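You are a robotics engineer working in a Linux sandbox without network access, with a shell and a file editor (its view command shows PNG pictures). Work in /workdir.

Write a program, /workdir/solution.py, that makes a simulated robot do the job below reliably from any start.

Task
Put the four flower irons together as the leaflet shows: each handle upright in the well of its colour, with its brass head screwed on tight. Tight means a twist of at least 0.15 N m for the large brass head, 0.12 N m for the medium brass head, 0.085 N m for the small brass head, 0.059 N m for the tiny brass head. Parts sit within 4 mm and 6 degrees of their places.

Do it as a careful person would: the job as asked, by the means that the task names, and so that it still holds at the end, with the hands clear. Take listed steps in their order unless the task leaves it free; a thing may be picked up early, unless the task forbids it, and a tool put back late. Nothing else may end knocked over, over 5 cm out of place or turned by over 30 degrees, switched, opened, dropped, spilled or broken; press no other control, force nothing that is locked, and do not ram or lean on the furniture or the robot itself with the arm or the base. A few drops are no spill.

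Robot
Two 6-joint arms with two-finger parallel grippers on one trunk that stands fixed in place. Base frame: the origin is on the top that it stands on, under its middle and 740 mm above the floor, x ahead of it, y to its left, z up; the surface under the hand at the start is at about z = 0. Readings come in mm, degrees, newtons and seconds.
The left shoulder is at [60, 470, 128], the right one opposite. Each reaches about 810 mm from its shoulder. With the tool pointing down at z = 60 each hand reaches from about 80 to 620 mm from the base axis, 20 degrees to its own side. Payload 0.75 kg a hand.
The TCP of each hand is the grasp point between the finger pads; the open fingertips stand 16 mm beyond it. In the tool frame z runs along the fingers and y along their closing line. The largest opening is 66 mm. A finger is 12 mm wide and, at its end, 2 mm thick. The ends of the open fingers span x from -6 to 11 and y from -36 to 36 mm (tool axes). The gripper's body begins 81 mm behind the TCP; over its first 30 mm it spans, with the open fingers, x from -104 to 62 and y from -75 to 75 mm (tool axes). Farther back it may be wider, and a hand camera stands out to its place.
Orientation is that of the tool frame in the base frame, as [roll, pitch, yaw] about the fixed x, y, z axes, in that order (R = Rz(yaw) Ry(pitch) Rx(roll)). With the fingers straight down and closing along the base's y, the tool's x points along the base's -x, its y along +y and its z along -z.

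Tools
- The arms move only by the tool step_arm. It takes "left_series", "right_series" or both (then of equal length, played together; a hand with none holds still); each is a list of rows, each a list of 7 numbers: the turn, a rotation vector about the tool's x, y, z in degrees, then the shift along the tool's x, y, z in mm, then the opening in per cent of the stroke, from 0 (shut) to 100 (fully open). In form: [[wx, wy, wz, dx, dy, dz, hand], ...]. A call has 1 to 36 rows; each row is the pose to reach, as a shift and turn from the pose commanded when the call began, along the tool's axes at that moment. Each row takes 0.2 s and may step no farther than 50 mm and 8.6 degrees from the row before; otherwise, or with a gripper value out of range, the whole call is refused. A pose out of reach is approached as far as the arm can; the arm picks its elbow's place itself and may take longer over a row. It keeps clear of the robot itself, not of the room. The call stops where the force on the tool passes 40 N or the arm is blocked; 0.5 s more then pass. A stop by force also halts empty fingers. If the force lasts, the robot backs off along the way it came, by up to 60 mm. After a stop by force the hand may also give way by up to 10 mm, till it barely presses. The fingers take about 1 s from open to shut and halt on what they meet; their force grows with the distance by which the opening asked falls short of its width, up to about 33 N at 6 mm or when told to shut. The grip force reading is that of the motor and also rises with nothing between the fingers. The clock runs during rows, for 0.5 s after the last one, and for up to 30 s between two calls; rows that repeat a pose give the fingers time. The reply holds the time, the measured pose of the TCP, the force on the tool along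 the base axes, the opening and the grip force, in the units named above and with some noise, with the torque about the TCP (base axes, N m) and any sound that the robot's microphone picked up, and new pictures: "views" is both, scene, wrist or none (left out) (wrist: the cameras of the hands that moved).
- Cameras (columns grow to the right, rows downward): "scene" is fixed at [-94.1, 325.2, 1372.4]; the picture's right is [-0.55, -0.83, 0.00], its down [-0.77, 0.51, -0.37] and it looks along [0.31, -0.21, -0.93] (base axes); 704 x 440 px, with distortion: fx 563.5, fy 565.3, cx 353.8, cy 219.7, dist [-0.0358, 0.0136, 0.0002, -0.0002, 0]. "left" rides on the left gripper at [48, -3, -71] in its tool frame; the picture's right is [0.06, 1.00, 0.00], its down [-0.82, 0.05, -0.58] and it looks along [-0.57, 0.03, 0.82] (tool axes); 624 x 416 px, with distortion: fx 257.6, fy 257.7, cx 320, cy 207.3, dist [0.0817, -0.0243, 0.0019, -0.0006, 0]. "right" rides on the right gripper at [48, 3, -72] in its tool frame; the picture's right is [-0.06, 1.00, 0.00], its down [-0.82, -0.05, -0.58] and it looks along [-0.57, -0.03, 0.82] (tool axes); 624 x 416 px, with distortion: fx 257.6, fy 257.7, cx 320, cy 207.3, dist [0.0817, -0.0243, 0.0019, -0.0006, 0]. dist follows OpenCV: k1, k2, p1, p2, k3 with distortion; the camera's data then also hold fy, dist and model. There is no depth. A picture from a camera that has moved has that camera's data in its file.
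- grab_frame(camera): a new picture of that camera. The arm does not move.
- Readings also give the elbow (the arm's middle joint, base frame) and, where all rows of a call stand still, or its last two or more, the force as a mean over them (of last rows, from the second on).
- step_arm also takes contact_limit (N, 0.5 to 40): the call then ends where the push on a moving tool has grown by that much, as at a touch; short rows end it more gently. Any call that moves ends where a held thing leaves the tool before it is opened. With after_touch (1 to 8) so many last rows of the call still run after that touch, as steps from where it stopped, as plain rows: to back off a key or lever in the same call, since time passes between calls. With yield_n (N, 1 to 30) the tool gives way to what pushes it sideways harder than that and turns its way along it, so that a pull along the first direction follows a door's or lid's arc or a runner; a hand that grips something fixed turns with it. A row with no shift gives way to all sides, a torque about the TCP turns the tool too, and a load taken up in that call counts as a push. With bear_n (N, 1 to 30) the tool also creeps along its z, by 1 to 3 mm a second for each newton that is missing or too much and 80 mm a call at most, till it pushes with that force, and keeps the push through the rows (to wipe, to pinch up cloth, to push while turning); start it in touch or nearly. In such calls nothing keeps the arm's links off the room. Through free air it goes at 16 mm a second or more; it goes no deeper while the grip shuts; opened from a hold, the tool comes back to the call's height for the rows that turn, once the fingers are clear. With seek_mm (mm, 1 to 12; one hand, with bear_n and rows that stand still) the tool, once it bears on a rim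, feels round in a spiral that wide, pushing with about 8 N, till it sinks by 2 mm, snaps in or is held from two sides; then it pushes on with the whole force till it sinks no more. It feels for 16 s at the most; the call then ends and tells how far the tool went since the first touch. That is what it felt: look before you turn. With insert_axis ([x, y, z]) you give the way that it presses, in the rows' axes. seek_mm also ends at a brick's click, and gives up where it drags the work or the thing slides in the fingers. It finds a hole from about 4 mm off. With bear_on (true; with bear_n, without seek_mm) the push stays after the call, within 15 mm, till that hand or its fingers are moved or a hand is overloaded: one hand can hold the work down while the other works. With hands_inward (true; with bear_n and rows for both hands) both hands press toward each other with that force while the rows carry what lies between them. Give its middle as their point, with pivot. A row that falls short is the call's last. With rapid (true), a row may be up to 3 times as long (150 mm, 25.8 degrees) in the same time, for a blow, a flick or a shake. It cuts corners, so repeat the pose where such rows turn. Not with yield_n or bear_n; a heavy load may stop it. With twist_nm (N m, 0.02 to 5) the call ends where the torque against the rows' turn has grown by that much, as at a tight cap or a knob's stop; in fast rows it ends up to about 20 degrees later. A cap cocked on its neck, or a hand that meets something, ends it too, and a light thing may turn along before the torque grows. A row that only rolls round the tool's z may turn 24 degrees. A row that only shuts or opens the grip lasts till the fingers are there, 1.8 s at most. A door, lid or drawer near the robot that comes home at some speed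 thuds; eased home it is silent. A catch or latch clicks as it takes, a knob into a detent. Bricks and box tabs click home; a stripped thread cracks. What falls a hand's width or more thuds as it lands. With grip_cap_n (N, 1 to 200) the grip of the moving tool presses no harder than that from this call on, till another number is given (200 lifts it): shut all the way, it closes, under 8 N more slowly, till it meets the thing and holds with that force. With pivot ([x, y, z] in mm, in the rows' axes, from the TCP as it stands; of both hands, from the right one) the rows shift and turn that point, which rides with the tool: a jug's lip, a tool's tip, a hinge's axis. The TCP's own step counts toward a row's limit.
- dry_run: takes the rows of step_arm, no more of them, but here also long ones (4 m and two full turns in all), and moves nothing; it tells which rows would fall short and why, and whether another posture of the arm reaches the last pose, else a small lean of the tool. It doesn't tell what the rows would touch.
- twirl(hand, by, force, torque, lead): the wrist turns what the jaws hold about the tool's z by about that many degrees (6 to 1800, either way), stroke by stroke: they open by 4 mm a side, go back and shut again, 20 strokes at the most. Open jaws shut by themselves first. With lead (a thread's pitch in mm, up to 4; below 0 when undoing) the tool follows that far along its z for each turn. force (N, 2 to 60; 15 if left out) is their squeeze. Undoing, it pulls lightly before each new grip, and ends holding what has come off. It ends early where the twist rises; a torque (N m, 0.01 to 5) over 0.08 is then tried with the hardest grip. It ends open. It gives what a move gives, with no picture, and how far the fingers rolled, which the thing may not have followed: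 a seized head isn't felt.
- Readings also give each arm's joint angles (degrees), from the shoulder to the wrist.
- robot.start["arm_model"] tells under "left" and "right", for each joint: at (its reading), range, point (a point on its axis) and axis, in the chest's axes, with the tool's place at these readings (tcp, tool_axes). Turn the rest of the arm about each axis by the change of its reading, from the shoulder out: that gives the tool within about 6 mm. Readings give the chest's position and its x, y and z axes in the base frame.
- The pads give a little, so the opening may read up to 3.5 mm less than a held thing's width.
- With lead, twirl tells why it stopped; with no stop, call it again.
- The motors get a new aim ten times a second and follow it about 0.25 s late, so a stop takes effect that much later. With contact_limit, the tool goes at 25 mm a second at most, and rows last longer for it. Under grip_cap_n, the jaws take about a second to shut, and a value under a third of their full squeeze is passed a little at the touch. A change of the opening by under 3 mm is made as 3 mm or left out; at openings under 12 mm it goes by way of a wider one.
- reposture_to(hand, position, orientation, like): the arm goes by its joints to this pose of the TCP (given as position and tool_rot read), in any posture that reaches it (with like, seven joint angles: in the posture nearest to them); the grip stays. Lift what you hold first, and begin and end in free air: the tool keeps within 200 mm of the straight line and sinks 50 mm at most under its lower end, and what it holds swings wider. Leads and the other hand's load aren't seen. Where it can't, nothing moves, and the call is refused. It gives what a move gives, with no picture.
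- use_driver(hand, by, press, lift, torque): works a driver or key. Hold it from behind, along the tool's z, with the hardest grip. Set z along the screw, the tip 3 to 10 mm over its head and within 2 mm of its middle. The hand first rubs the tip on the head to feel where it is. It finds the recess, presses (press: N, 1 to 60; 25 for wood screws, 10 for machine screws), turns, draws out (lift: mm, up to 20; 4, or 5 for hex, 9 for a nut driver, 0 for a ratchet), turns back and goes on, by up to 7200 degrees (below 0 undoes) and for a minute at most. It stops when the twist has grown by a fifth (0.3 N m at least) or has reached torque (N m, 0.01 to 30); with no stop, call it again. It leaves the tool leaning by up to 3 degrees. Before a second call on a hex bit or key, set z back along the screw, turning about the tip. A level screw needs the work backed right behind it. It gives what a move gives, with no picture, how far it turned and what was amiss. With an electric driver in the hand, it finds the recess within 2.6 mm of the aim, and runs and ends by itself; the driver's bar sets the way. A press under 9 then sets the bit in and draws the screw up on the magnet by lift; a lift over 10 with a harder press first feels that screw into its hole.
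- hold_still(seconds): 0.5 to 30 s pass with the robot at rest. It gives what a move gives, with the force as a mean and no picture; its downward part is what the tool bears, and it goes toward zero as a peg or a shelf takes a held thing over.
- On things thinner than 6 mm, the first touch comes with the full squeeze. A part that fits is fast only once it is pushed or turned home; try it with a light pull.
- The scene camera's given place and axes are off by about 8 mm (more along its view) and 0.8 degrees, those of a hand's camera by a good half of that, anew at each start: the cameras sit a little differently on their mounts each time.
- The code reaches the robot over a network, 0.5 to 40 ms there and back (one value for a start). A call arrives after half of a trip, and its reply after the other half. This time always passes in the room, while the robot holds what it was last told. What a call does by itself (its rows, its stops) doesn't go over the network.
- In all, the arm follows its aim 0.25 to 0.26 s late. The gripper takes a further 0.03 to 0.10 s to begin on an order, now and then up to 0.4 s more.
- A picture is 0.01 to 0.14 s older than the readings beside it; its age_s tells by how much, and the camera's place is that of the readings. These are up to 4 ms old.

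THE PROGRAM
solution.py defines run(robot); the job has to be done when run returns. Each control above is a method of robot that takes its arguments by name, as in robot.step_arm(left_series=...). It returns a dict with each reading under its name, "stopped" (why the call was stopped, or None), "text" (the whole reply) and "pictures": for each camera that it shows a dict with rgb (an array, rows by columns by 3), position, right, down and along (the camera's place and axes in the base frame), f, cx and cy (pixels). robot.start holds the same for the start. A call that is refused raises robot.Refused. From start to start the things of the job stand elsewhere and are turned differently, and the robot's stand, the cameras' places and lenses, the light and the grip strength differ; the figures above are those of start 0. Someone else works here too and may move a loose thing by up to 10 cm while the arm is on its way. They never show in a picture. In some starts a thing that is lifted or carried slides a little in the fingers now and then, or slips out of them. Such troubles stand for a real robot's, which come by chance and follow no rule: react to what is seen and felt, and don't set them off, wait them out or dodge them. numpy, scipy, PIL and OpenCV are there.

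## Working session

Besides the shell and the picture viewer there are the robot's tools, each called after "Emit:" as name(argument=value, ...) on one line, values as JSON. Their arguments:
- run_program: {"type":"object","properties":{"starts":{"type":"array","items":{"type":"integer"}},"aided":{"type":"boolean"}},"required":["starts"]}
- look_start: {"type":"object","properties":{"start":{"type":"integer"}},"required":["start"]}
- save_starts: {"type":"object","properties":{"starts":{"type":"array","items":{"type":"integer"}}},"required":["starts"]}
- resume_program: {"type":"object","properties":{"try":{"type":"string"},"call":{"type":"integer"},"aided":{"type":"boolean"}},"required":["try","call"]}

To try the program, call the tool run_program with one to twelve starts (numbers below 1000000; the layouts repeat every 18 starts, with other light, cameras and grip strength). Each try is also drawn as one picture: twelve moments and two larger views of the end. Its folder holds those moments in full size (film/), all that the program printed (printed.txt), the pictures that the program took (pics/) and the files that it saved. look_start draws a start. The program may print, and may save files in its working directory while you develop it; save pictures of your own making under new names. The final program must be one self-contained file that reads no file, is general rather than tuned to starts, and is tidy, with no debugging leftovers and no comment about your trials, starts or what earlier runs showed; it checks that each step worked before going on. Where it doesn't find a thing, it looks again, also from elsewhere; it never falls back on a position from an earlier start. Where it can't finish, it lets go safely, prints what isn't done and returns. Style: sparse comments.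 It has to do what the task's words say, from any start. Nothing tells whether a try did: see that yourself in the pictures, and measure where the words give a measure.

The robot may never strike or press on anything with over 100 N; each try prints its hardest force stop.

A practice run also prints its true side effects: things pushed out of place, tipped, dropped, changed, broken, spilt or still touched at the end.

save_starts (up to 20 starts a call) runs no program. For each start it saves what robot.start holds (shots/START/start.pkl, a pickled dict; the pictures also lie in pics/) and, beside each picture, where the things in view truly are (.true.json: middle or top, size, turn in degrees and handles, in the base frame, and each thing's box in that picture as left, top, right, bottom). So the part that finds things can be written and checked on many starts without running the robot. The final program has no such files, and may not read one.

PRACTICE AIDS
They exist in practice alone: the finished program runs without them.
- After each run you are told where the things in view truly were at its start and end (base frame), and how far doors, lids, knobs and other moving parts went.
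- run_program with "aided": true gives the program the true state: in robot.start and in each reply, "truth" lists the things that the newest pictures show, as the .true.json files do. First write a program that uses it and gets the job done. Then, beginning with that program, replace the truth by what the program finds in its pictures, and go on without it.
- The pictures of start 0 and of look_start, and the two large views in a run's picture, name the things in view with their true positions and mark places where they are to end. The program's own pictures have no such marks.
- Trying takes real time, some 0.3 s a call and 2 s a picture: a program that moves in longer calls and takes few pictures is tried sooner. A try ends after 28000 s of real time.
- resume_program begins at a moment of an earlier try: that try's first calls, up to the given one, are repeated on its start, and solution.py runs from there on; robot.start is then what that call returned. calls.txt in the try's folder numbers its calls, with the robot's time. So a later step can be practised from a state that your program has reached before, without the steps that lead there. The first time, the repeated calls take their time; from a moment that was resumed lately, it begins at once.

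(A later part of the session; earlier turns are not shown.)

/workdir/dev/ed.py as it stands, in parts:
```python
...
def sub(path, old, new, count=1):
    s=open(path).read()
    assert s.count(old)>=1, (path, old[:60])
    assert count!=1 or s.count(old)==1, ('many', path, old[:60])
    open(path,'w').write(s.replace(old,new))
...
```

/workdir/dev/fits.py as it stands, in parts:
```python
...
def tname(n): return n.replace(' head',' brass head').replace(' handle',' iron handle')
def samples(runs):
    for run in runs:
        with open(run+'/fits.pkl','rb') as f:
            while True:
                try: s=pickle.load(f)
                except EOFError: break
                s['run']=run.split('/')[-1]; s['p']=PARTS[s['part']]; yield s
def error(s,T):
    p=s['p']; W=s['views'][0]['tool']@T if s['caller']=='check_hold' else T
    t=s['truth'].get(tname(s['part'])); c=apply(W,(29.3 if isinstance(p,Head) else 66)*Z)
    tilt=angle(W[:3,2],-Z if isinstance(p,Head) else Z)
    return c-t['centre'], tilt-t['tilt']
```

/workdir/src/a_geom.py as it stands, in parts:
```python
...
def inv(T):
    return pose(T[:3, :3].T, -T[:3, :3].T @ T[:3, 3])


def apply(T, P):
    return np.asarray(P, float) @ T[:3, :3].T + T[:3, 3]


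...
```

```bash
cd /workdir; cat dev/lib.py dev/pics.py dev/replay.py dev/fits.py dev/sum.sh dev/ed.py
```

```text
import glob, os

for _f in ['/workdir/src/a_geom.py','/workdir/dev/dbghead.py']+sorted(glob.glob('/workdir/src/[b-y]_*.py')):
    exec(compile(open(_f).read(),_f,'exec'))
exec(compile(open('/workdir/dev/dbgtail.py').read(),'dbgtail','exec'))
def records(run):
    out=[]
    with open(run+'/rec.pkl','rb') as f:
        while True:
            try: out.append(pickle.load(f))
            except EOFError: return out
def load_ck(path):
    return _Unp(open(path,'rb')).load()
class FakeRobot:
    def grab_frame(self,camera): return self.reply
def views_of(run, arms):
    """calibrated views of a recorded run: {call: (view, arm side, width, true tool, q)}"""
    out={}; fr=FakeRobot()
    for n,name,kw,r in records(run):
        if name=='grab_frame':
            if kw['camera']=='scene': out[n]=View(r['pictures']['scene']); continue
            a=arms[kw['camera']=='right']; a.robot=fr; fr.reply=r; v=a.look(); v.side=a.side; v.width=a.width; v.tools=[b.T for b in arms]; v.truth={t['name']:t for t in r.get('truth',[]) or []}; out[n]=v
        elif 'left_position' in r: arms[0].latest.update(r)
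    return out
def sheet(ims,cols=2,scale=1,out='/tmp/a.png',flip=False,labels=None):
    o=[]
    for k,im in enumerate(ims):
        im=np.ascontiguousarray(im[::-1,::-1] if flip else im).astype(np.uint8)
        if im.ndim==2: im=np.dstack([im]*3)
        im=cv2.resize(im,None,fx=scale,fy=scale,interpolation=cv2.INTER_CUBIC if scale>1 else cv2.INTER_AREA)
        if labels: cv2.putText(im,str(labels[k]),(3,13),0,.45,(255,255,0),1)
        o.append(im)
    h=max(i.shape[0] for i in o); w=max(i.shape[1] for i in o)
    W=np.zeros((h*((len(o)+cols-1)//cols),w*cols,3),np.uint8)
    for k,i in enumerate(o): W[h*(k//cols):h*(k//cols)+i.shape[0],w*(k%cols):w*(k%cols)+i.shape[1]]=i
    cv2.imwrite(out,W[...,::-1])
def overlay(v,items,scale=2,crop=None):
    im=cv2.resize(v.rgb,None,fx=scale,fy=scale,interpolation=cv2.INTER_CUBIC); pts=[]
    for part,T in items:
        P,_,_=part.outline(apply(inv(T),v.eye)); uv=v.project(apply(T,np.r_[P,[[0,0,part.profile[-1,0]]]])); pts.append(uv)
        for p in uv: cv2.circle(im,tuple(np.round(((p+.5)*scale-.5)*8).astype(int)),8,(0,255,255),-1,cv2.LINE_AA,3)
    if crop:
        pts=np.concatenate(pts); pts=pts[pts[:,0]>-900]; c=(pts.min(0)+pts.max(0))/2*scale
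        im=cv2.getRectSubPix(im,crop,tuple(np.round(c).astype(float)))
    return im
def moved_view(v, T):
    import copy
    w = copy.copy(v); w.T = T @ v.T; return w
def survey_of(run):
    """(arms, views in order with .arm/.motors/.truth, scene view, truth)"""
    rec=records(run); st=rec[0][3]
    class R: start=st
    latest=dict(st); latest.pop('pictures'); arms=[Arm(R,s,latest,[]) for s in('left','right')]
    V=views_of(run,arms); truth={}
    for n,name,kw,r in rec:
        for t in r.get('truth',[]) or []: truth[t['name']]=t
    return arms,[v for v in V.values() if hasattr(v,'arm')],[v for v in V.values() if not hasattr(v,'arm')],truth
SURVEYS=sorted(glob.glob('/workdir/runs/02[45]_start*'),key=lambda d:int(d.split('start')[1]))
def dataset(run):
    arms,V,sc,truth=survey_of(run); D=pickle.load(open(run+'/data.pkl','rb'))
    for a,c in zip(arms,D['cal']): a.offsets,a.mount_error,a.sightings=c
    for v in V: v.arm.locate(v)
    return arms,V,D
HEADS = {'large': Head('large', 38, 8, .15), 'medium': Head('medium', 28, 6, .12), 'small': Head('small', 22, 5, .085), 'tiny': Head('tiny', 16, 4, .059)}
def dataset(run):
    arms,V,sc,truth=survey_of(run); D=pickle.load(open(run+'/data.pkl','rb'))
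    for a,c in zip(arms,D['cal']): a.offsets,a.mount_error,a.sightings=c
    for v in V: v.arm.locate(v)
    for a in arms: a.gain=white_balance([v for v in V if v.arm is a],D['stand'])
    for v in V: v.arm.locate(v)
    return arms,V,D
class Refused(Exception): pass
exec(open('/workdir/dev/lib.py').read())
import sys
# usage: pics.py cols scale run:call,call ...
ims=[];lab=[]
for a in sys.argv[3:]:
    run,calls=a.split(':'); calls=[int(c) for c in calls.split(',')]; got={}
    with open(glob.glob('/workdir/runs/'+run+'*')[0]+'/rec.pkl','rb') as f:
        while len(got)<len(calls):
            try: n,name,kw,r=pickle.load(f)
            except EOFError: break
            if n in calls and name=='grab_frame': got[n]=np.asarray(r['pictures'][kw['camera']]['rgb'])[...,:3]
    for c in calls:
        if c in got: ims.append(got[c]); lab.append('%s %d'%(run,c))
sheet(ims,int(sys.argv[1]),float(sys.argv[2]),labels=lab)
# replays a recorded run with its own program, and dumps the arguments of every refit
import sys, os, pickle, types, copy, numpy as np
run=os.path.abspath(sys.argv[1]); os.makedirs('/tmp/rp%d'%os.getpid(),exist_ok=True); os.chdir('/tmp/rp%d'%os.getpid())
G={'__name__':'sol'}; exec(compile(open(run+'/solution.py').read(),'sol','exec'),G)
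f=open(run+'/rec.pkl','rb')
class Refused(Exception): pass
class End(BaseException): pass
class R:
    Refused=Refused
    def __init__(s): s.start=pickle.load(f)[3]; s.n=0; s.truth={}
    def __getattr__(s,name):
        def g(**kw):
            try: n,nm,k,r=pickle.load(f)
            except EOFError: raise End
            if nm!=name: print('diverged at',n); raise End
            s.n=n
            for t in r.get('truth') or []: s.truth[t['name']]=t
            return r
        return g
robot=R(); G['wrap']=lambda r:r; G['checkpoint']=lambda *a:None; G['_ROBOT']=robot
out=open(run+'/fits.pkl','wb'); old=G['refit']
def refit(part,T,views,mm,degrees,held=False,starts=(np.eye(4),)):
    res=old(part,T,views,mm,degrees,held,starts); fr=sys._getframe(1); L=fr.f_locals
    V=[dict(rgb=v.rgb,T=v.T,K=v.K,dist=v.dist,gain=v.gain,boxes=v.boxes,tool=v.tool) for v in views]
    pickle.dump(dict(n=robot.n,caller=fr.f_code.co_name,part=part.name,T=T,views=V,mm=mm,degrees=degrees,held=held,starts=starts,res=res,truth=dict(robot.truth),stand=L['self'].stand),out)
    return res
G['refit']=refit
try: G['run'](robot)
except End: pass
print(run,'to call',robot.n)
exec(open('/workdir/dev/lib.py').read())
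PARTS={p.name:p for p in [Handle(c) for c in('red','green','blue','yellow')]+list(HEADS.values())}
def mkview(d):
    v=View.__new__(View); v.rgb=d['rgb']; v.K=d['K']; v.dist=d['dist']; v.T=d['T']; v.tool=d['tool']; v.balance(np.ones(3)); v.hidden=dark_parts(v.smooth); v.balance(d['gain']); v.boxes=d['boxes']; return v
def tname(n): return n.replace(' head',' brass head').replace(' handle',' iron handle')
def samples(runs):
    for run in runs:
        with open(run+'/fits.pkl','rb') as f:
            while True:
                try: s=pickle.load(f)
                except EOFError: break
                s['run']=run.split('/')[-1]; s['p']=PARTS[s['part']]; yield s
def error(s,T):
    p=s['p']; W=s['views'][0]['tool']@T if s['caller']=='check_hold' else T
    t=s['truth'].get(tname(s['part'])); c=apply(W,(29.3 if isinstance(p,Head) else 66)*Z)
    tilt=angle(W[:3,2],-Z if isinstance(p,Head) else Z)
    return c-t['centre'], tilt-t['tilt']
#!/bin/bash
# usage: sum.sh RUNNO
cd /workdir/runs
for d in $1_start*; do echo "== $d calls $(wc -l < $d/calls.txt) picks $(grep -c '^# pick' $d/dbg.txt) pecks $(grep -c 'pecked' $d/dbg.txt)"; grep -n 'TROUBLE\|^# search\|^# moved\|^#      \(the\|row\|an:\)' $d/dbg.txt | cut -c1-130 | head -${2:-12}; done
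import re
def sub(path, old, new, count=1):
    s=open(path).read()
    assert s.count(old)>=1, (path, old[:60])
    assert count!=1 or s.count(old)==1, ('many', path, old[:60])
    open(path,'w').write(s.replace(old,new))
def between(path, start, end, new):
    s=open(path).read(); i=s.index(start); j=s.index(end,i+1) if end else len(s)
    open(path,'w').write(s[:i]+new+s[j:])
```

```bash
cd /workdir; cat src/i_plan.py; export OMP_NUM_THREADS=1; python3 dev/pics.py 2 1 029_start20:242,251,256,257
```

```text
# ------------------------------------------------------------ choosing poses

Option = collections.namedtuple('Option', 'cost arm pose width opening spheres', defaults=(None,) * 3)
THREAD_START = 12.  # degrees by which a head is turned to catch the thread
STROKE = 320.
DETOUR = 4.  # the cost of laying a part down and taking it anew


def cheapest(options):
    return min(options, key=lambda option: option.cost, default=None)


def spun(T, degrees):
    return T @ pose(turn(degrees * Z))


def rating(arm, room, poses, least=3.):
    """The cost of moving through these tool poses; infinite if one is out of reach or has a gap under least."""
    Q = []
    for T in poses:
        Q.append(reach(arm.sign, T))
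        if Q[-1] is None or abs(Q[-1] - Q[0]).max() > 70:
            return np.inf
    gaps = np.full(2, np.inf)
    for q in Q:
        gaps = np.minimum(gaps, room.clearance(q))
        if gaps.min() < least:
            return np.inf
    return 24 / (gaps[0] + 5) + 4 * ramp(gaps[1], 2, -2) + 1.5 * max(map(strain, Q)) + abs(Q[0][3]) / 120


def downward(arm, point, back):
    """The most upright pose that points at a point from back mm away, wound back for a stroke, and its tilt."""
    az = azimuth(point - shoulder(arm.sign))
    for tilt in range(0, 19, 2):
        q = reach(arm.sign, backed(pose(tool_axes(az, tilt), point), back))
        if q is not None:
            return forward(arm.sign, np.r_[q[:5], -arm.sign * STROKE / 2]), tilt
    return None, None


class Planner(Bench):
    """Chooses arms and tool poses. Chance enters the costs after a failure, so that a new try differs."""

    restless = 0.

    def lone_room(self, arm, opening, without):
        return self.room(arm, hand_spheres(opening), without, station(self.other(arm), *HOME))

    def offer(self, options, cost, *rest):
        if cost < np.inf:
            options.append(Option(cost + self.restless * self.rng.random(), *rest))

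    def lifted(self, part, G):
        """The tool's pose when it has drawn the part from where it lies or stands."""
        axis = part.T[:3, 2]
        return shifted(G, 65 * (axis * np.sign(axis[2]) if abs(axis[2]) > 0.7 else Z))

    def grasps(self, arm, part, hold, width):
        options = []
        for margin, shallow, cost in ((22, 0, 0), (13, 0, 0.8), (13, 4, 1.6)):
            room = self.lone_room(arm, width + margin, [part])
            for spin in range(0, 360, 8):
                G = backed(spun(part.T, spin) @ inv(hold), shallow)
                if G[2, 2] < -0.15:
                    self.offer(options, cost + 3 * abs(G[2, 1]) + rating(arm, room, [
                        G, backed(G, 25), backed(G, 70), self.lifted(part, G)], -1.5), arm, G, width, width + margin)
        return options

    def placings(self, arm, part, hold, width, least=0.):
        options, place = [], self.place_of(part)
        room = self.lone_room(arm, width + 20, [part, self.mate(part)] if part in self.heads else [part])
        hand = hand_spheres(width + 20)
        for spin in range(0, 360, 10):
            G = spun(place, spin) @ inv(hold)
            last = spun(place, spin + THREAD_START * (part in self.heads)) @ inv(hold)
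            poses = [G, shifted(G, (40 if part in self.heads else 65) * Z), last, backed(last, 38)]
            cost = rating(arm, room, poses, least)
            if cost < np.inf:
                S = np.concatenate([arm_spheres(arm.sign, reach(arm.sign, T), hand) for T in poses])
                self.offer(options, cost, arm, G, width, width + 20, S)
        return options

    def steadyings(self, arm, handle):
        """Ways to hold a handle that stands in its well."""
        options = []
        for s, extra in ((handle.BULGE, 0), (handle.WAIST, 2)):
            width = 2 * handle.radius(s)
            room = self.lone_room(arm, width + 20, [handle, self.mate(handle)])
            for slant, spin in itertools.product((97, 105, 112, 120, 135, -120, -135), range(0, 360, 10)):
                G = spun(self.place_of(handle), spin) @ inv(hold_at(s, slant))
                cost = extra + abs(abs(slant) - 105) / 30 + 3 * (slant < 0) + rating(arm, room, [G, backed(G, 38)])
                if cost < np.inf:
                    S = arm_spheres(arm.sign, reach(arm.sign, G), hand_spheres(width))
                    self.offer(options, cost, arm, G, width, width + 20, S)
        return options

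    def twirlings(self, arm, head):
        options, opening = [], 2 * head.ball + 14
        hand = hand_spheres(opening)
        G, tilt = downward(arm, head.T[:3, 3], 7)
        if G is not None and tilt <= 10 and downward(arm, head.T[:3, 3], 45)[0] is not None:
            poses = [spun(G, roll) for roll in np.linspace(0, STROKE, 9)]
            room = self.lone_room(arm, opening, [head, self.mate(head)])
            cost = tilt / 2 + max(rating(arm, room, [T]) for T in poses)
            if cost < np.inf:
                self.offer(options, cost, arm, G, 2 * head.ball, opening,
                           np.concatenate([arm_spheres(arm.sign, reach(arm.sign, T), hand) for T in poses]))
        return options

    def team(self, workers, holders, crosswise=0.):
        """The cheapest pair in which the arms keep apart, with its cost; crosswise rates the cameras' angle."""
        best = (np.inf, None, None)
        for a, b in sorted(itertools.product(workers, holders), key=lambda pair: pair[0].cost + pair[1].cost):
            if a.cost + b.cost > best[0]:
                break
            eyes = [unit((apply(o.pose, o.arm.mount[:3, 3]) - b.pose[:3, 3])[:2]) for o in (a, b)]
            cost = a.cost + b.cost + crosswise * (eyes[0] @ eyes[1]) ** 2
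            if cost < best[0] and (gap := sphere_gaps(a.spheres, b.spheres).min()) > 8:
                best = min(best, (cost + 10 / gap, a, b), key=lambda pair: pair[0])
        return best

    def direct_grasp(self, part):
        """The best grasp with which the part can be put straight in its place, or None."""
        options = []
        for arm in self.arms:
            holders = None
            for cost, hold, width, fits in part.holds():
                grasp = cheapest(self.grasps(arm, part, hold, width)) if fits else None
                if grasp is None or options and cost + grasp.cost > cheapest(options).cost - 0.5:
                    continue
                placings = self.placings(arm, part, hold, width, 3)
                if part in self.heads and placings:
                    holders = holders or self.steadyings(self.other(arm), self.mate(part))
                    cost += self.team(placings, holders, 3)[0]
                else:
                    cost += min([placing.cost for placing in placings], default=np.inf)
                self.offer(options, cost + grasp.cost, grasp.arm, grasp)
        return cheapest(options).pose if options else None

    def any_grasp(self, part):
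        return cheapest(grasp._replace(cost=grasp.cost + cost) for arm in self.arms
                        for cost, hold, width, _ in part.holds() for grasp in self.grasps(arm, part, hold, width))

    def best_grasp(self, part):
        """The grasp to take the part with, and whether that is only to lay it down where it is easier to take."""
        direct = self.direct_grasp(part)
        detour = self.any_grasp(part) if direct is None or direct.cost > DETOUR + 2 else None
        if detour is not None and (direct is None or detour.cost + DETOUR < direct.cost):
            return detour, True
        return direct, False

    def boxed_in(self, part):
        """Whether the part will be much harder to take when its turn comes than it is now."""
        order = [p for handle in self.handles for p in (handle, self.mate(handle))]
        earlier = order[:order.index(part)]
        poses = [p.T for p in earlier]
        try:
            for p in earlier:
                p.T = self.place_of(p)
            later, detour = self.best_grasp(part)
        finally:
            for p, T in zip(earlier, poses):
                p.T = T
        if later is not None and later.cost < DETOUR:
            return False
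        now = self.any_grasp(part)
        dbg('# boxed in?', part.name, later and later.cost, detour, now and now.cost)  #DBG
        return now is not None and (later is None or later.cost > now.cost + (1 if detour else DETOUR))

    def free_spot(self, arm):
        """A tool pose that lays the held part on the open table; steeply only if it must."""
        part, room = arm.part, self.lone_room(arm, arm.width + 14, [])
        favourite, wells = np.array([320, 200 if part in self.handles else -250]), apply(self.stand, WELLS)[:, :2]
        for slope in (0, 25, 50):
            options = []
            for az in range(0, 360, 30):
                T = part.lying(along(heading(az), part.girth * Z))
                if slope:
                    axis = turn(az * Z) @ turn(slope * Y) @ X
                    T = along(axis, (3 - part.length * axis[2]) * Z)
                G = min((spun(T, spin) @ inv(arm.hold) for spin in range(0, 360, 6)), key=lambda G: G[2, 2])
                for spot in itertools.product(range(150, 460, 50), range(-440, 441, 55), [1]):
                    gap = room.gaps(carried(shifted(T, spot), part.spheres)).min()
                    middle = apply(shifted(T, spot), part.length / 3 * Z)[:2]
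                    cost = (60 / max(gap, 1) + norm(middle - favourite) / 200 + 4 * ramp(norm(middle - self.rack), 220, 160)
                            + 3 * ramp(norm(middle - wells).min(), 170, 70) + 2 * ramp(norm(middle), 260, 150))
                    if gap > 22 and (not options or cost < cheapest(options).cost):
                        P = shifted(G, spot)
                        self.offer(options, cost + rating(arm, room, [P, backed(P, 45), shifted(P, 70 * Z)], -1.5), arm, P)
            if options:
                return cheapest(options).pose
        raise Trouble(f'there is no room to lay the {part.name} down')
```

View /tmp/a.png

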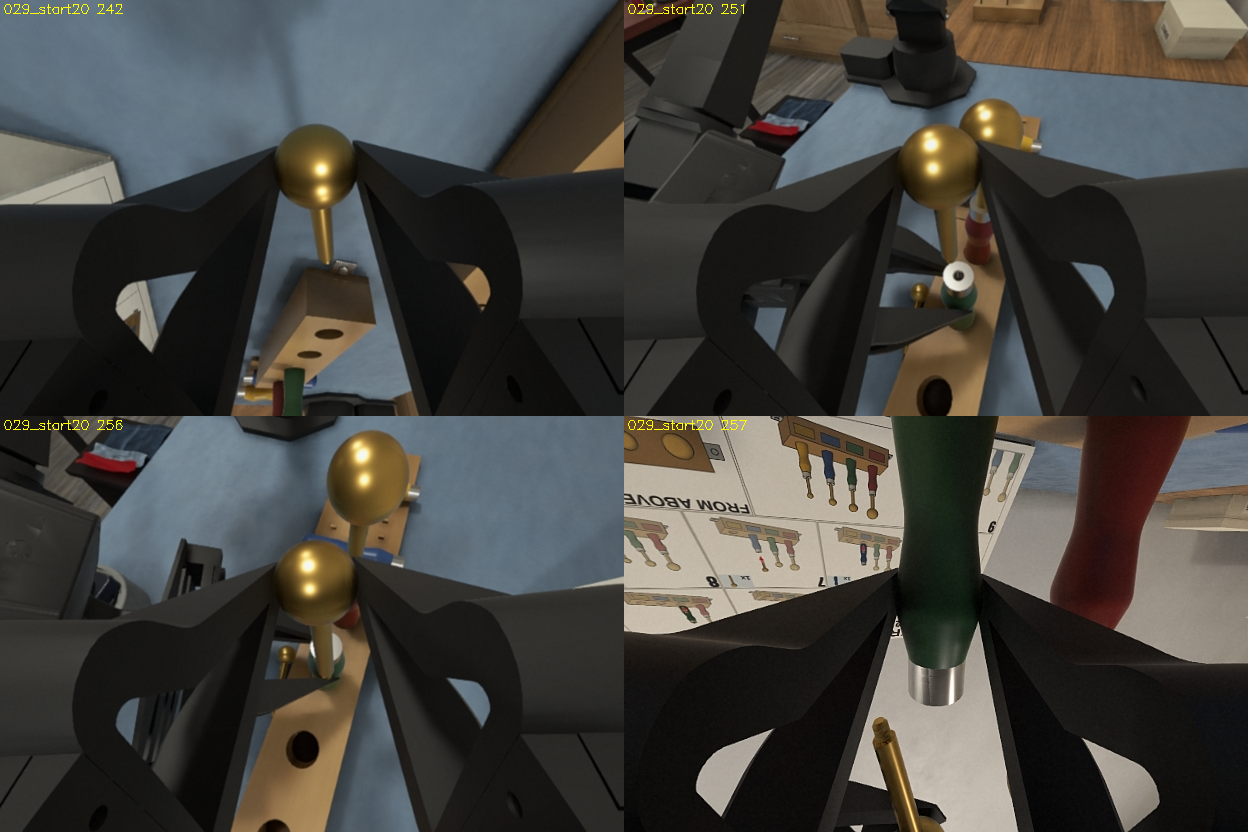

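```bash
cd /workdir; export OMP_NUM_THREADS=1; cat dev/jumps.py; python3 - <<'E'
import sys; sys.path.insert(0,'dev')
from ed import *
sub('dev/replay.py',"res=old(part,T,views,mm,degrees,held,starts);","res=old(part,T,views,mm,degrees,held=held,starts=starts);")
E
ls runs/029_start19; (for s in 19 20 21; do python3 dev/replay.py runs/029_start$s; done > /tmp/r1.txt 2>&1 &) ; for s in 24 25 26; do timeout 500 python3 dev/replay.py runs/029_start$s; done 2>&1 | tail; cat /tmp/r1.txt | tail
```

```text
import pickle,glob,sys,numpy as np
for run in sys.argv[1:]:
    last={}
    with open(run+'/rec.pkl','rb') as f:
        while True:
            try: n,name,kw,r=pickle.load(f)
            except EOFError: break
            if 'left_position' in r: P=[np.array(r[s+'_position']) for s in('left','right')]
            for t in r.get('truth') or []:
                c=np.array(t['centre']); d=min(np.linalg.norm(c-p) for p in P)
                if t['name'] in last:
                    n0,c0,d0,t0=last[t['name']]
                    if np.linalg.norm(c-c0)>6 and (d>75 or d0>75) and not (t['tilt']<8 and c[2]>70 and c0[2]>70): print(run[-7:],n0,n,t['name'],c0,'->',c,t['tilt'],'yaw',t0['yaw'],t['yaw'],'hand %.0f %.0f'%(d0,d))
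                last[t['name']]=(n,c,d,t)
calls.txt
ck_over_157.pkl
ck_over_327.pkl
ck_over_480.pkl
ck_over_670.pkl
ck_step_100.pkl
ck_step_137.pkl
ck_step_179.pkl
ck_step_256.pkl
ck_step_283.pkl
ck_step_310.pkl
ck_step_351.pkl
ck_step_435.pkl
ck_step_437.pkl
ck_step_459.pkl
ck_step_503.pkl
ck_step_587.pkl
ck_step_589.pkl
ck_step_619.pkl
ck_step_653.pkl
ck_step_685.pkl
ck_step_772.pkl
ck_step_774.pkl
ck_step_78.pkl
ck_step_787.pkl
ck_step_790.pkl
ck_step_792.pkl
dbg.txt
film
film.png
pics
printed.txt
rec.pkl
solution.py
Trouble: "local variable ''self'' is not defined"
diverged at 126
/workdir/runs/029_start24 to call 125
Trouble: "local variable ''self'' is not defined"
diverged at 116
/workdir/runs/029_start25 to call 115
Trouble: "local variable ''self'' is not defined"
Trouble: the left arm fell short
diverged at 119
/workdir/runs/029_start26 to call 118
Trouble: the large head sits badly in the fingers
Trouble: "local variable ''self'' is not defined"
diverged at 162
/workdir/runs/029_start19 to call 161
Trouble: "local variable ''self'' is not defined"
Trouble: the left arm fell short
Trouble: the left arm fell short
Trouble: the left arm fell short
diverged at 123
/workdir/runs/029_start20 to call 122
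```

```bash
cd /workdir; export OMP_NUM_THREADS=1; python3 - <<'E'
import sys; sys.path.insert(0,'dev')
from ed import *
sub('dev/replay.py',"fr=sys._getframe(1); L=fr.f_locals","fr=sys._getframe(1)\n    while 'self' not in fr.f_locals: fr=fr.f_back\n    L=fr.f_locals")
E
pkill -f replay.py; (for s in 19 20 21; do python3 dev/replay.py runs/029_start$s; done > /tmp/r1.txt 2>&1 &) ; for s in 24 25 26; do timeout 500 python3 dev/replay.py runs/029_start$s; done 2>&1 | tail -30; cat /tmp/r1.txt | tail -30
```

```text
Trouble: the left arm stopped in row 2 (left hand): the held thing left the tool
Trouble: the tiny head has shifted in the fingers
The large head is on the red handle, tightened with 0.21 N m.
The medium head is on the green handle, tightened with 0.21 N m.
The small head is on the blue handle, tightened with 0.19 N m.
The tiny head is on the yellow handle, tightened with 0.14 N m.
/workdir/runs/029_start24 to call 822
Trouble: the small head has turned in the fingers
The large head is on the red handle, tightened with 0.27 N m.
The medium head is on the green handle, tightened with 0.28 N m.
The small head is on the blue handle, tightened with 0.40 N m.
The tiny head is on the yellow handle, tightened with 0.14 N m.
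/workdir/runs/029_start25 to call 737
Trouble: the small head does not go into its handle
Trouble: the small head has turned in the fingers
Trouble: the small head does not go into its handle
Trouble: the small head has turned in the fingers
Trouble: the small head does not go into its handle
Trouble: the tiny head has turned in the fingers
The large head is on the red handle, tightened with 0.20 N m.
The medium head is on the green handle, tightened with 0.26 N m.
The small head is on the blue handle, tightened with 0.16 N m.
The tiny head is on the yellow handle, tightened with 0.12 N m.
/workdir/runs/029_start26 to call 1489
Trouble: the large head sits badly in the fingers
Trouble: the tiny head sits badly in the fingers
The large head is on the red handle, tightened with 0.28 N m.
The medium head is on the green handle, tightened with 0.25 N m.
The small head is on the blue handle, tightened with 0.20 N m.
The tiny head is on the yellow handle, tightened with 0.13 N m.
/workdir/runs/029_start19 to call 793
Trouble: the medium head has shifted in the fingers
Trouble: the medium head has turned in the fingers
Trouble: the medium head has turned in the fingers
Trouble: the small head has turned in the fingers
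Trouble: the tiny head sits badly in the fingers
The large head is on the red handle, tightened with 0.33 N m.
The medium head is on the green handle, tightened with 0.20 N m.
The small head is on the blue handle, tightened with 0.23 N m.
The tiny head is on the yellow handle, tightened with 0.13 N m.
/workdir/runs/029_start20 to call 970
```

```bash
cd /workdir; export OMP_NUM_THREADS=1; sleep 60; cat /tmp/r1.txt | tail -8; cat > /tmp/t1.py <<'E'
exec(open('/workdir/dev/fits.py').read())
import sys
def sl(T): return np.degrees(np.arctan2(-T[0,2],T[2,2]))
for s in samples(['/workdir/runs/029_start%s'%k for k in sys.argv[1:]]):
    if s['caller']=='check_hold' and 'head' in s['part']:
        t=s['truth'][tname(s['part'])]; tool=s['views'][0]['tool']
        c=apply(inv(tool),t['centre'])
        T=s['res'] if s['res'] is not None else s['T']
        e=error(s,T)
        print(s['run'][-2:],s['n'],s['part'][:3],'slant %4.0f -> %4.0f'%(sl(s['T']),sl(T)),'ok' if s['res'] is not None else 'NO','true c',c.round(0),'tilt %5.1f'%t['tilt'],'err',e[0].round(0),'%.0f'%e[1])
E
python3 /tmp/t1.py 20 24
```

```text
Trouble: the right arm stopped in row 1 (right hand): the force on the tool passed its limit at 50 N (the readings are from after the stop)
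Trouble: the left arm stopped in row 6 (left hand): the force on the tool passed its limit at 45 N (the readings are from after the stop)
Trouble: the tiny head has turned in the fingers
The large head is on the red handle, tightened with 0.23 N m.
The medium head is on the green handle, tightened with 0.21 N m.
The small head is on the blue handle, tightened with 0.17 N m.
The tiny head is on the yellow handle, tightened with 0.12 N m.
/workdir/runs/029_start21 to call 1296
20 95 lar slant   80 ->   80 ok true c [-27.   5.   8.] tilt  78.0 err [ 5.  1. -2.] 1
20 103 lar slant   80 ->   79 ok true c [-22.  -5.  12.] tilt   1.0 err [ 5.  1. -1.] 0
20 105 lar slant   79 ->   79 ok true c [-22.  -4.  13.] tilt   1.0 err [ 5.  1. -0.] -0
20 242 med slant   72 ->   72 ok true c [-26.   8.  14.] tilt  82.0 err [ 8.  2. -2.] -0
20 251 med slant   72 ->   58 ok true c [-22.  -5.  17.] tilt   1.0 err [ 3.  6. -1.] 12
20 253 med slant   58 ->   57 ok true c [-23.  -5.  16.] tilt  13.0 err [ 3.  7. -2.] -12
20 256 med slant   57 ->   63 ok true c [-22.  -5.  16.] tilt  15.0 err [ 4.  5. -2.] -9
20 259 med slant   63 ->   60 ok true c [-23.  -5.  16.] tilt   9.0 err [ 3.  5. -1.] -6
20 268 med slant   60 ->   67 ok true c [-23.  -6.  13.] tilt   7.0 err [ 7.  0. -1.] 0
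20 271 med slant   67 ->   54 ok true c [-23.  -6.  13.] tilt   1.0 err [ 4.  6. -0.] 12
20 294 med slant   72 ->   72 ok true c [-27.  -8.  18.] tilt  82.0 err [ 8. -1. -3.] -0
20 302 med slant   72 ->   60 ok true c [-25.  -5.  21.] tilt   1.0 err [ 2.  6. -1.] 11
20 304 med slant   60 ->   60 ok true c [-24.  -5.  21.] tilt  12.0 err [ 4.  5. -2.] -12
20 307 med slant   60 ->   72 ok true c [-24.  -6.  21.] tilt  12.0 err [ 6.  1. -2.] 0
20 321 med slant   72 ->   58 ok true c [-26.  -5.  21.] tilt   0.0 err [ 2.  8. -0.] 14
20 324 med slant   58 ->   57 ok true c [-25.  -5.  21.] tilt  14.0 err [ 3.  8. -3.] -13
20 337 med slant   57 ->   79 ok true c [-25.  -5.  17.] tilt  22.0 err [ 6.  0. -2.] 0
20 359 med slant   80 ->   80 ok true c [-25.   8.  10.] tilt  81.0 err [ 8.  2. -2.] 0
20 367 med slant   80 ->   70 ok true c [-24.  -5.  14.] tilt   1.0 err [ 3.  4. -1.] 9
20 369 med slant   70 ->   73 ok true c [-24.  -5.  14.] tilt  10.0 err [ 4.  3. -1.] -7
20 372 med slant   73 ->   72 ok true c [-24.  -5.  14.] tilt   6.0 err [ 4.  4. -2.] -4
20 375 med slant   72 ->   73 ok true c [-24.  -5.  13.] tilt   8.0 err [ 3.  4. -2.] -7
20 388 med slant   73 ->   78 ok true c [-24.  -5.   9.] tilt  16.0 err [ 3.  5. -2.] -11
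20 401 med slant   78 ->   95 ok true c [-23.  -5.   6.] tilt  17.0 err [ 6.  1. -1.] -0
20 423 med slant   80 ->   80 ok true c [-23.  -6.   8.] tilt  82.0 err [ 9. -1. -2.] 0
20 431 med slant   80 ->   74 ok true c [-25.  -3.  14.] tilt   1.0 err [ 3.  1. -1.] 5
20 434 med slant   74 ->   73 ok true c [-24.  -2.  14.] tilt   7.0 err [ 3.  2. -2.] -7
20 437 med slant   73 ->   72 ok true c [-24.  -2.  14.] tilt   7.0 err [ 3.  2. -1.] -6
20 450 med slant   72 ->   90 ok true c [-22.  -0.   7.] tilt  20.0 err [ 6.  0. -1.] -1
20 454 med slant   90 ->   91 ok true c [-24.  -0.   7.] tilt   1.0 err [ 6.  1. -1.] -1
20 593 sma slant  -80 ->  -79 ok true c [ 2.  5. 10.] tilt  84.0 err [ 9.  6. -6.] -1
20 609 sma slant   80 ->   81 ok true c [-28.  -8.  14.] tilt  84.0 err [ 8. -1. -2.] 0
20 617 sma slant   81 ->   81 ok true c [-27.  -6.  18.] tilt   1.0 err [ 6.  1. -1.] -0
20 619 sma slant   81 ->   72 ok true c [-26.  -6.  17.] tilt   1.0 err [ 4.  6. -1.] 8
20 623 sma slant   72 ->   67 ok true c [-27.  -5.  17.] tilt   9.0 err [ 3.  7. -1.] -5
20 636 sma slant   67 ->   60 ok true c [-27.  -7.  17.] tilt   8.0 err [ 4.  8. -1.] -0
20 659 sma slant   80 ->   81 ok true c [-28.   8.  14.] tilt  84.0 err [ 7.  2. -3.] -0
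20 668 sma slant   81 ->   73 ok true c [-25.  -6.  18.] tilt   0.0 err [ 4.  4. -1.] 7
20 670 sma slant   73 ->   80 ok true c [-24.  -6.  18.] tilt   7.0 err [ 6.  1. -1.] -0
20 673 sma slant   80 ->   71 ok true c [-24.  -5.  17.] tilt   0.0 err [ 3.  5. -1.] 9
20 676 sma slant   71 ->   80 ok true c [-23.  -5.  18.] tilt   9.0 err [ 6.  0. -2.] 0
20 679 sma slant   80 ->   80 ok true c [-24.  -5.  18.] tilt   0.0 err [ 5.  1. -1.] 0
20 813 tin slant  -12 ->  -10 ok true c [13.  6. 35.] tilt   2.0 err [ 9.  0. -2.] 0
20 820 tin slant  -10 ->    0 ok true c [ 8.  8. 36.] tilt   1.0 err [ 8.  6. -1.] 9
20 822 tin slant    0 ->   36 ok true c [ 9.  8. 35.] tilt  11.0 err [16. 21.  2.] 25
20 824 tin slant   36 ->    8 ok true c [ 8. -6. 35.] tilt  47.0 err [ 6. -7. -7.] -18
20 856 tin slant   80 ->   81 ok true c [-29.   8.  16.] tilt  85.0 err [ 8.  2. -2.] 1
20 865 tin slant   81 ->   81 ok true c [-25.  -6.  17.] tilt   1.0 err [ 6.  1. -1.] -1
20 867 tin slant   81 ->   80 ok true c [-24.  -6.  16.] tilt   0.0 err [ 7.  0. -1.] 1
24 72 sma slant   80 ->   72 ok true c [-14. -12.  12.] tilt  84.0 err [-12.  -1.  -6.] -8
24 112 lar slant   80 ->   80 ok true c [-20.   6.   8.] tilt  79.0 err [-7. -2. -2.] -0
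24 119 lar slant   80 ->   79 ok true c [-23.   9.   5.] tilt   2.0 err [-10.  -1.  -1.] -1
24 122 lar slant   79 ->   74 ok true c [-23.  10.   5.] tilt   1.0 err [-12.   1.  -1.] 5
24 126 lar slant   74 ->   73 ok true c [-24.   9.   5.] tilt   7.0 err [-11.   3.  -1.] -7
24 139 lar slant   73 ->   77 ok true c [-24.   9.   3.] tilt   5.0 err [-10.  -0.  -2.] -1
24 143 lar slant   77 ->   77 ok true c [-24.   9.   3.] tilt   0.0 err [-10.  -1.  -1.] 1
24 157 lar slant   77 ->   78 ok true c [-24.   9.   2.] tilt   2.0 err [-9. -1. -1.] -0
24 171 lar slant   78 ->   83 ok true c [-23.   8.  -1.] tilt   5.0 err [-9.  0. -2.] -1
24 184 lar slant   83 ->   84 ok true c [-24.   9.  -2.] tilt   2.0 err [-10.  -0.  -1.] -1
24 321 med slant   95 ->   97 ok true c [-18.   4.   4.] tilt  83.0 err [-9.  0. -3.] -0
24 329 med slant   97 ->   91 ok true c [-23.   7.   1.] tilt   5.0 err [-10.   0.  -2.] -0
24 332 med slant   91 ->   91 ok true c [-24.   6.   1.] tilt   0.0 err [-9.  0. -2.] 0
24 462 sma slant   80 ->   80 ok true c [-15.  -7.  10.] tilt  84.0 err [-11.  -0.  -1.] -0
24 470 sma slant   80 ->   79 ok true c [-20.  -1.  19.] tilt   0.0 err [-9. -1. -1.] 1
24 472 sma slant   79 ->   79 ok true c [-21.  -1.  19.] tilt   0.0 err [-8. -1. -1.] 0
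24 642 tin slant   65 ->   36 ok true c [-25.   4.  16.] tilt   1.0 err [-19.   6.   1.] 28
24 650 tin slant   36 ->   22 ok true c [-24.   7.  22.] tilt  24.0 err [-15.  17.  -4.] -10
24 652 tin slant   22 ->   22 ok true c [-27.   5.  21.] tilt  38.0 err [-22.   9.  -8.] -37
24 654 tin slant   22 ->   18 ok true c [-28.   5.  22.] tilt  38.0 err [-24.  11.  -6.] -34
24 686 tin slant   80 ->   78 ok true c [-26.   7.  14.] tilt  83.0 err [-7. -1. -2.] -0
24 693 tin slant   78 ->   78 ok true c [-26.   8.  11.] tilt   0.0 err [-8. -1. -2.] 1
24 695 tin slant   78 ->   77 ok true c [-25.   8.  11.] tilt   0.0 err [-8. -0. -2.] 0
```

```bash
cd /workdir; export OMP_NUM_THREADS=1; python3 /tmp/t1.py 26 | grep sma | head -40; grep -n '^#' runs/029_start26/dbg.txt | sed -n '/pick small/,$p' | head -70 | cut -c1-170
```

```text
26 455 sma slant   80 ->   79 ok true c [-28.   1.  14.] tilt  83.0 err [-1. -1.  1.] 0
26 463 sma slant   79 ->   68 ok true c [-27.   1.  11.] tilt   1.0 err [-3.  6. -0.] 9
26 465 sma slant   68 ->   66 ok true c [-27.   2.  11.] tilt  11.0 err [-4.  6. -1.] -9
26 467 sma slant   66 ->   73 ok true c [-27.   2.  11.] tilt  12.0 err [-3.  4. -1.] -6
26 470 sma slant   73 ->   67 ok true c [-27.   1.  11.] tilt   7.0 err [-3.  6. -1.] -2
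26 473 sma slant   67 ->   65 ok true c [-26.   1.  12.] tilt  12.0 err [-3.  6. -1.] -10
26 476 sma slant   65 ->   67 ok true c [-27.   1.  12.] tilt  14.0 err [-3.  6. -1.] -12
26 479 sma slant   67 ->   69 ok true c [-27.   1.  12.] tilt  12.0 err [-2.  5. -1.] -9
26 482 sma slant   69 ->   67 ok true c [-27.   1.  12.] tilt  10.0 err [-3.  6. -1.] -8
26 490 sma slant   67 ->   66 ok true c [-27.   1.  11.] tilt  12.0 err [-3.  7. -1.] -10
26 498 sma slant   66 ->   68 ok true c [-27.   2.  12.] tilt  13.0 err [-3.  5. -1.] -11
26 508 sma slant   68 ->   67 ok true c [-26.   1.  12.] tilt  11.0 err [-3.  5. -1.] -11
26 521 sma slant   67 ->   69 ok true c [-28.   1.  12.] tilt  12.0 err [-3.  5.  0.] -10
26 531 sma slant   69 ->   70 ok true c [-26.   1.  11.] tilt  10.0 err [-2.  5. -1.] -9
26 541 sma slant   70 ->   70 ok true c [-26.   1.  12.] tilt   9.0 err [-3.  5. -1.] -9
26 549 sma slant   70 ->   69 ok true c [-27.   1.  12.] tilt   9.0 err [-3.  5. -1.] -9
26 562 sma slant   69 ->   69 ok true c [-27.   2.  12.] tilt   9.0 err [-3.  5. -0.] -8
26 575 sma slant   69 ->   69 ok true c [-27.   2.  12.] tilt  10.0 err [-3.  5. -0.] -10
26 584 sma slant   69 ->   68 ok true c [-26.   1.  12.] tilt   9.0 err [-3.  6. -1.] -8
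26 616 sma slant   80 ->   80 ok true c [-29.   2.  12.] tilt  83.0 err [-0. -1. -1.] 0
26 624 sma slant   80 ->   68 ok true c [-28.   2.  11.] tilt   1.0 err [-4.  6. -0.] 10
26 626 sma slant   68 ->   71 ok true c [-28.   3.  11.] tilt  11.0 err [-3.  5. -2.] -8
26 628 sma slant   71 ->   66 ok true c [-28.   2.  12.] tilt   9.0 err [-3.  7. -0.] -5
26 632 sma slant   66 ->   68 ok true c [-28.   2.  11.] tilt  14.0 err [-2.  7. -1.] -12
26 635 sma slant   68 ->   69 ok true c [-28.   2.  11.] tilt  12.0 err [-3.  6. -1.] -10
26 648 sma slant   69 ->   70 ok true c [-27.   2.   9.] tilt  15.0 err [-2.  7. -1.] -13
26 661 sma slant   70 ->   91 ok true c [-27.   4.   5.] tilt  21.0 err [-2.  1. -1.] -0
26 684 sma slant   80 ->   79 ok true c [-24.   2.  12.] tilt  84.0 err [-2. -1. -0.] -0
26 692 sma slant   79 ->   69 ok true c [-25.   2.  12.] tilt   0.0 err [-2.  5.  1.] 10
26 694 sma slant   69 ->   72 ok true c [-25.   2.  11.] tilt  10.0 err [-2.  4. -1.] -7
26 696 sma slant   72 ->   67 ok true c [-25.   1.  11.] tilt   7.0 err [-1.  7. -0.] -2
26 699 sma slant   67 ->   64 ok true c [-25.   2.  11.] tilt  12.0 err [-2.  8. -1.] -9
26 702 sma slant   64 ->   65 ok true c [-25.   1.  11.] tilt  16.0 err [-1.  8. -1.] -15
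26 715 sma slant   65 ->   68 ok true c [-25.   1.   7.] tilt  22.0 err [-1. 10. -3.] -18
26 728 sma slant   68 ->   72 ok true c [-26.   2.   8.] tilt  19.0 err [-2.  8. -1.] -15
26 741 sma slant   72 ->   68 ok true c [-26.   1.   8.] tilt  15.0 err [-1. 10. -1.] -12
26 754 sma slant   68 ->   67 ok true c [-25.   2.   7.] tilt  18.0 err [-2. 10. -2.] -18
26 764 sma slant   67 ->   66 ok true c [-25.   2.   8.] tilt  18.0 err [-1. 10. -2.] -17
26 774 sma slant   66 ->   64 ok true c [-25.   2.   8.] tilt  20.0 err [-2. 11. -2.] -18
26 783 sma slant   64 ->   64 ok true c [-26.   2.   8.] tilt  21.0 err [-2. 11. -2.] -21
912:# pick small head right cost 0.5 axis [-0.98  0.    0.17] tool z [ 0.04 -0.   -1.  ] 44.0
937:# steady blue handle left cost 2.014727768962267 tool z [ 0.93  0.   -0.37]
947:# hover cost 1.3 tool z [-0.33  0.93 -0.18]
956:# hover cost 1.2 tool z [-0.31  0.88 -0.37]
979:#   gauge [ -2.3  -14.31  17.55] bore [287.54 -55.2  140.63] clues 6 res 1.9 TRUE [  3.84 -10.83  14.47] tilts 12 0
994:#   gauge [ 6.44  2.63 24.81] bore [277.9  -51.35 127.56] clues 6 res 8.4 TRUE [3.76 7.36 9.41] tilts 7 0
1009:#   gauge [-7.07 -3.59 15.17] bore [283.4  -46.82 129.27] clues 6 res 2.8 TRUE [-4.7   5.45  2.28] tilts 12 0
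1024:#   gauge [-7.24 -4.95 18.56] bore [289.8  -48.77 127.12] clues 6 res 5.4 TRUE [1.43 2.45 3.28] tilts 14 0
1038:#   gauge [-4.3  -1.29 14.89] bore [295.57 -49.27 130.76] clues 6 res 2.6 TRUE [9.63 7.28 3.29] tilts 12 0
1053:#   gauge [-0.81  2.74 21.57] bore [296.46 -48.94 127.43] clues 6 res 5.0 TRUE [14.81 10.46  6.28] tilts 10 0
1064:#      pecked [  1.34  -1.04 -23.06]
1066:#      rise 12.5 F [ 0.9  1.7 -4.3]
1067:#      rise 12.5 F [ 0.9  1.7 -4.3]
1082:#   gauge [-2.84 -2.56 10.62] bore [296.01 -46.14 134.24] clues 4 res 0.7 TRUE [12.15  7.06  1.27] tilts 12 0
1093:#      pecked [  4.68   2.04 -18.67]
1095:#      rise 14.5 F [ 1.  -0.2 -4.3]
1096:#      rise 14.5 F [ 1.  -0.2 -4.3]
1110:#   gauge [ 1.47 -3.47 11.03] bore [295.81 -46.81 134.84] clues 4 res 0.3 TRUE [16.51  6.71  1.27] tilts 13 1
1125:#      pecked [  4.56  -1.42 -21.11]
1127:#      rise 16.5 F [-0.3  0.4 -4. ]
1128:#      rise 16.5 F [-0.3  0.4 -4. ]
1143:#   gauge [-0.1  -1.33 13.07] bore [295.69 -47.43 135.43] clues 4 res 0.2 TRUE [14.    7.35  3.25] tilts 11 1
1161:#      pecked [  4.13  -1.14 -11.02]
1163:#      rise 16.3 F [-0.2 -0.3 -4.7]
1164:#      rise 16.3 F [-0.2 -0.3 -4.7]
1178:#   gauge [ 0.16 -1.78 12.42] bore [295.7  -48.17 136.03] clues 4 res 0.0 TRUE [14.59  7.69  3.28] tilts 12 1
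1193:#      pecked [  5.29  -1.88 -19.63]
1195:#      rise 15.1 F [-0.3  0.6 -3.8]
1196:#      rise 15.1 F [-0.3  0.6 -3.8]
1210:#   gauge [ 0.81 -0.68 11.42] bore [295.85 -49.09 136.53] clues 4 res 0.2 TRUE [15.03  8.23  1.26] tilts 10 1
1225:#      pecked [  3.09  -1.54 -21.1 ]
1227:#      rise 14.7 F [ 0.3 -0.4 -3.9]
1228:#      rise 14.7 F [ 0.3 -0.4 -3.9]
1242:#   gauge [-1.35 -0.69 11.71] bore [295.8  -48.72 137.12] clues 4 res 0.1 TRUE [12.89  8.32  2.25] tilts 9 1
1253:#      pecked [  2.19  -0.39 -20.24]
1255:#      rise 14.9 F [ 1.5  0.6 -4.1]
1256:#      rise 14.9 F [ 1.5  0.6 -4.1]
1270:#   gauge [-1.16  0.3  12.43] bore [295.76 -48.51 137.52] clues 4 res 0.1 TRUE [13.05  9.3   3.25] tilts 9 1
1288:#      pecked [  3.02  -0.29 -12.84]
1290:#      rise 17.0 F [ 0.4  0.5 -4. ]
1291:#      rise 17.0 F [ 0.4  0.5 -4. ]
1305:#   gauge [-1.74 -0.83 13.35] bore [295.56 -47.25 137.73] clues 4 res 0.3 TRUE [12.65  8.5   4.25] tilts 9 1
1323:#      pecked [  3.21  -0.4  -13.82]
1325:#      rise 15.1 F [ 0.2  1.  -2.6]
1326:#      rise 15.1 F [ 0.2  1.  -2.6]
1340:#   gauge [ 0.53 -0.81 11.36] bore [295.63 -48.31 138.12] clues 4 res 0.1 TRUE [14.95  8.89  1.25] tilts 10 1
1353:#      pecked [  2.97  -0.61 -19.24]
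1355:#      rise 15.6 F [ 0.7  0.3 -5.6]
1356:#      rise 15.6 F [ 0.7  0.3 -5.6]
1370:#   gauge [-0.74  0.04 11.61] bore [295.44 -47.14 138.24] clues 4 res 0.3 TRUE [13.6   9.74  2.26] tilts 9 1
1385:#      pecked [  2.23  -0.65 -20.31]
1387:#      rise 16.2 F [ 0.4  0.2 -3.8]
1388:#      rise 16.2 F [ 0.4  0.2 -3.8]
1389:# TROUBLE the small head does not go into its handle 
1391:#      rise 16.4 F [ 0.4 -0.9 -4.8]
1392:#      rise 16.4 F [ 0.4 -0.9 -4.8]
1396:# lay down small head [ 400.18 -275.25   19.03]
1409:# pick small head right cost 1.5 axis [-0.98  0.    0.17] tool z [ 0.07  0.01 -1.  ] 44.0
1433:# steady blue handle left cost 2.117684399145631 tool z [ 0.93  0.   -0.37]
1443:# hover cost 1.3 tool z [-0.34  0.92 -0.18]
1452:# hover cost 1.2 tool z [-0.16  0.92 -0.37]
1476:#   gauge [-1.21 -7.29 29.08] bore [281.45 -49.24 127.06] clues 6 res 9.6 TRUE [ 0.36 -0.83 14.38] tilts 9 0
1493:#   gauge [-7.48 -4.46 19.32] bore [288.99 -47.62 126.2 ] clues 6 res 5.7 TRUE [0.45 3.8  4.27] tilts 14 0
1507:#   gauge [-0.49 -3.88 11.46] bore [288.9  -48.19 133.25] clues 4 res 0.1 TRUE [7.98 4.71 3.27] tilts 12 0
1525:#      pecked [5.56 7.84 5.94]
1527:#      rise 13.9 F [ 0.6  0.  -4.4]
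1528:#      rise 13.9 F [ 0.6  0.  -4.4]
1543:#   gauge [ 3.4  -3.06 12.93] bore [288.49 -46.4  133.25] clues 4 res 0.6 TRUE [10.2   6.55  5.27] tilts 15 1
1561:#      pecked [1.08 7.52 4.16]
1563:#      rise 15.3 F [ 0.3 -0.1 -3.8]
```

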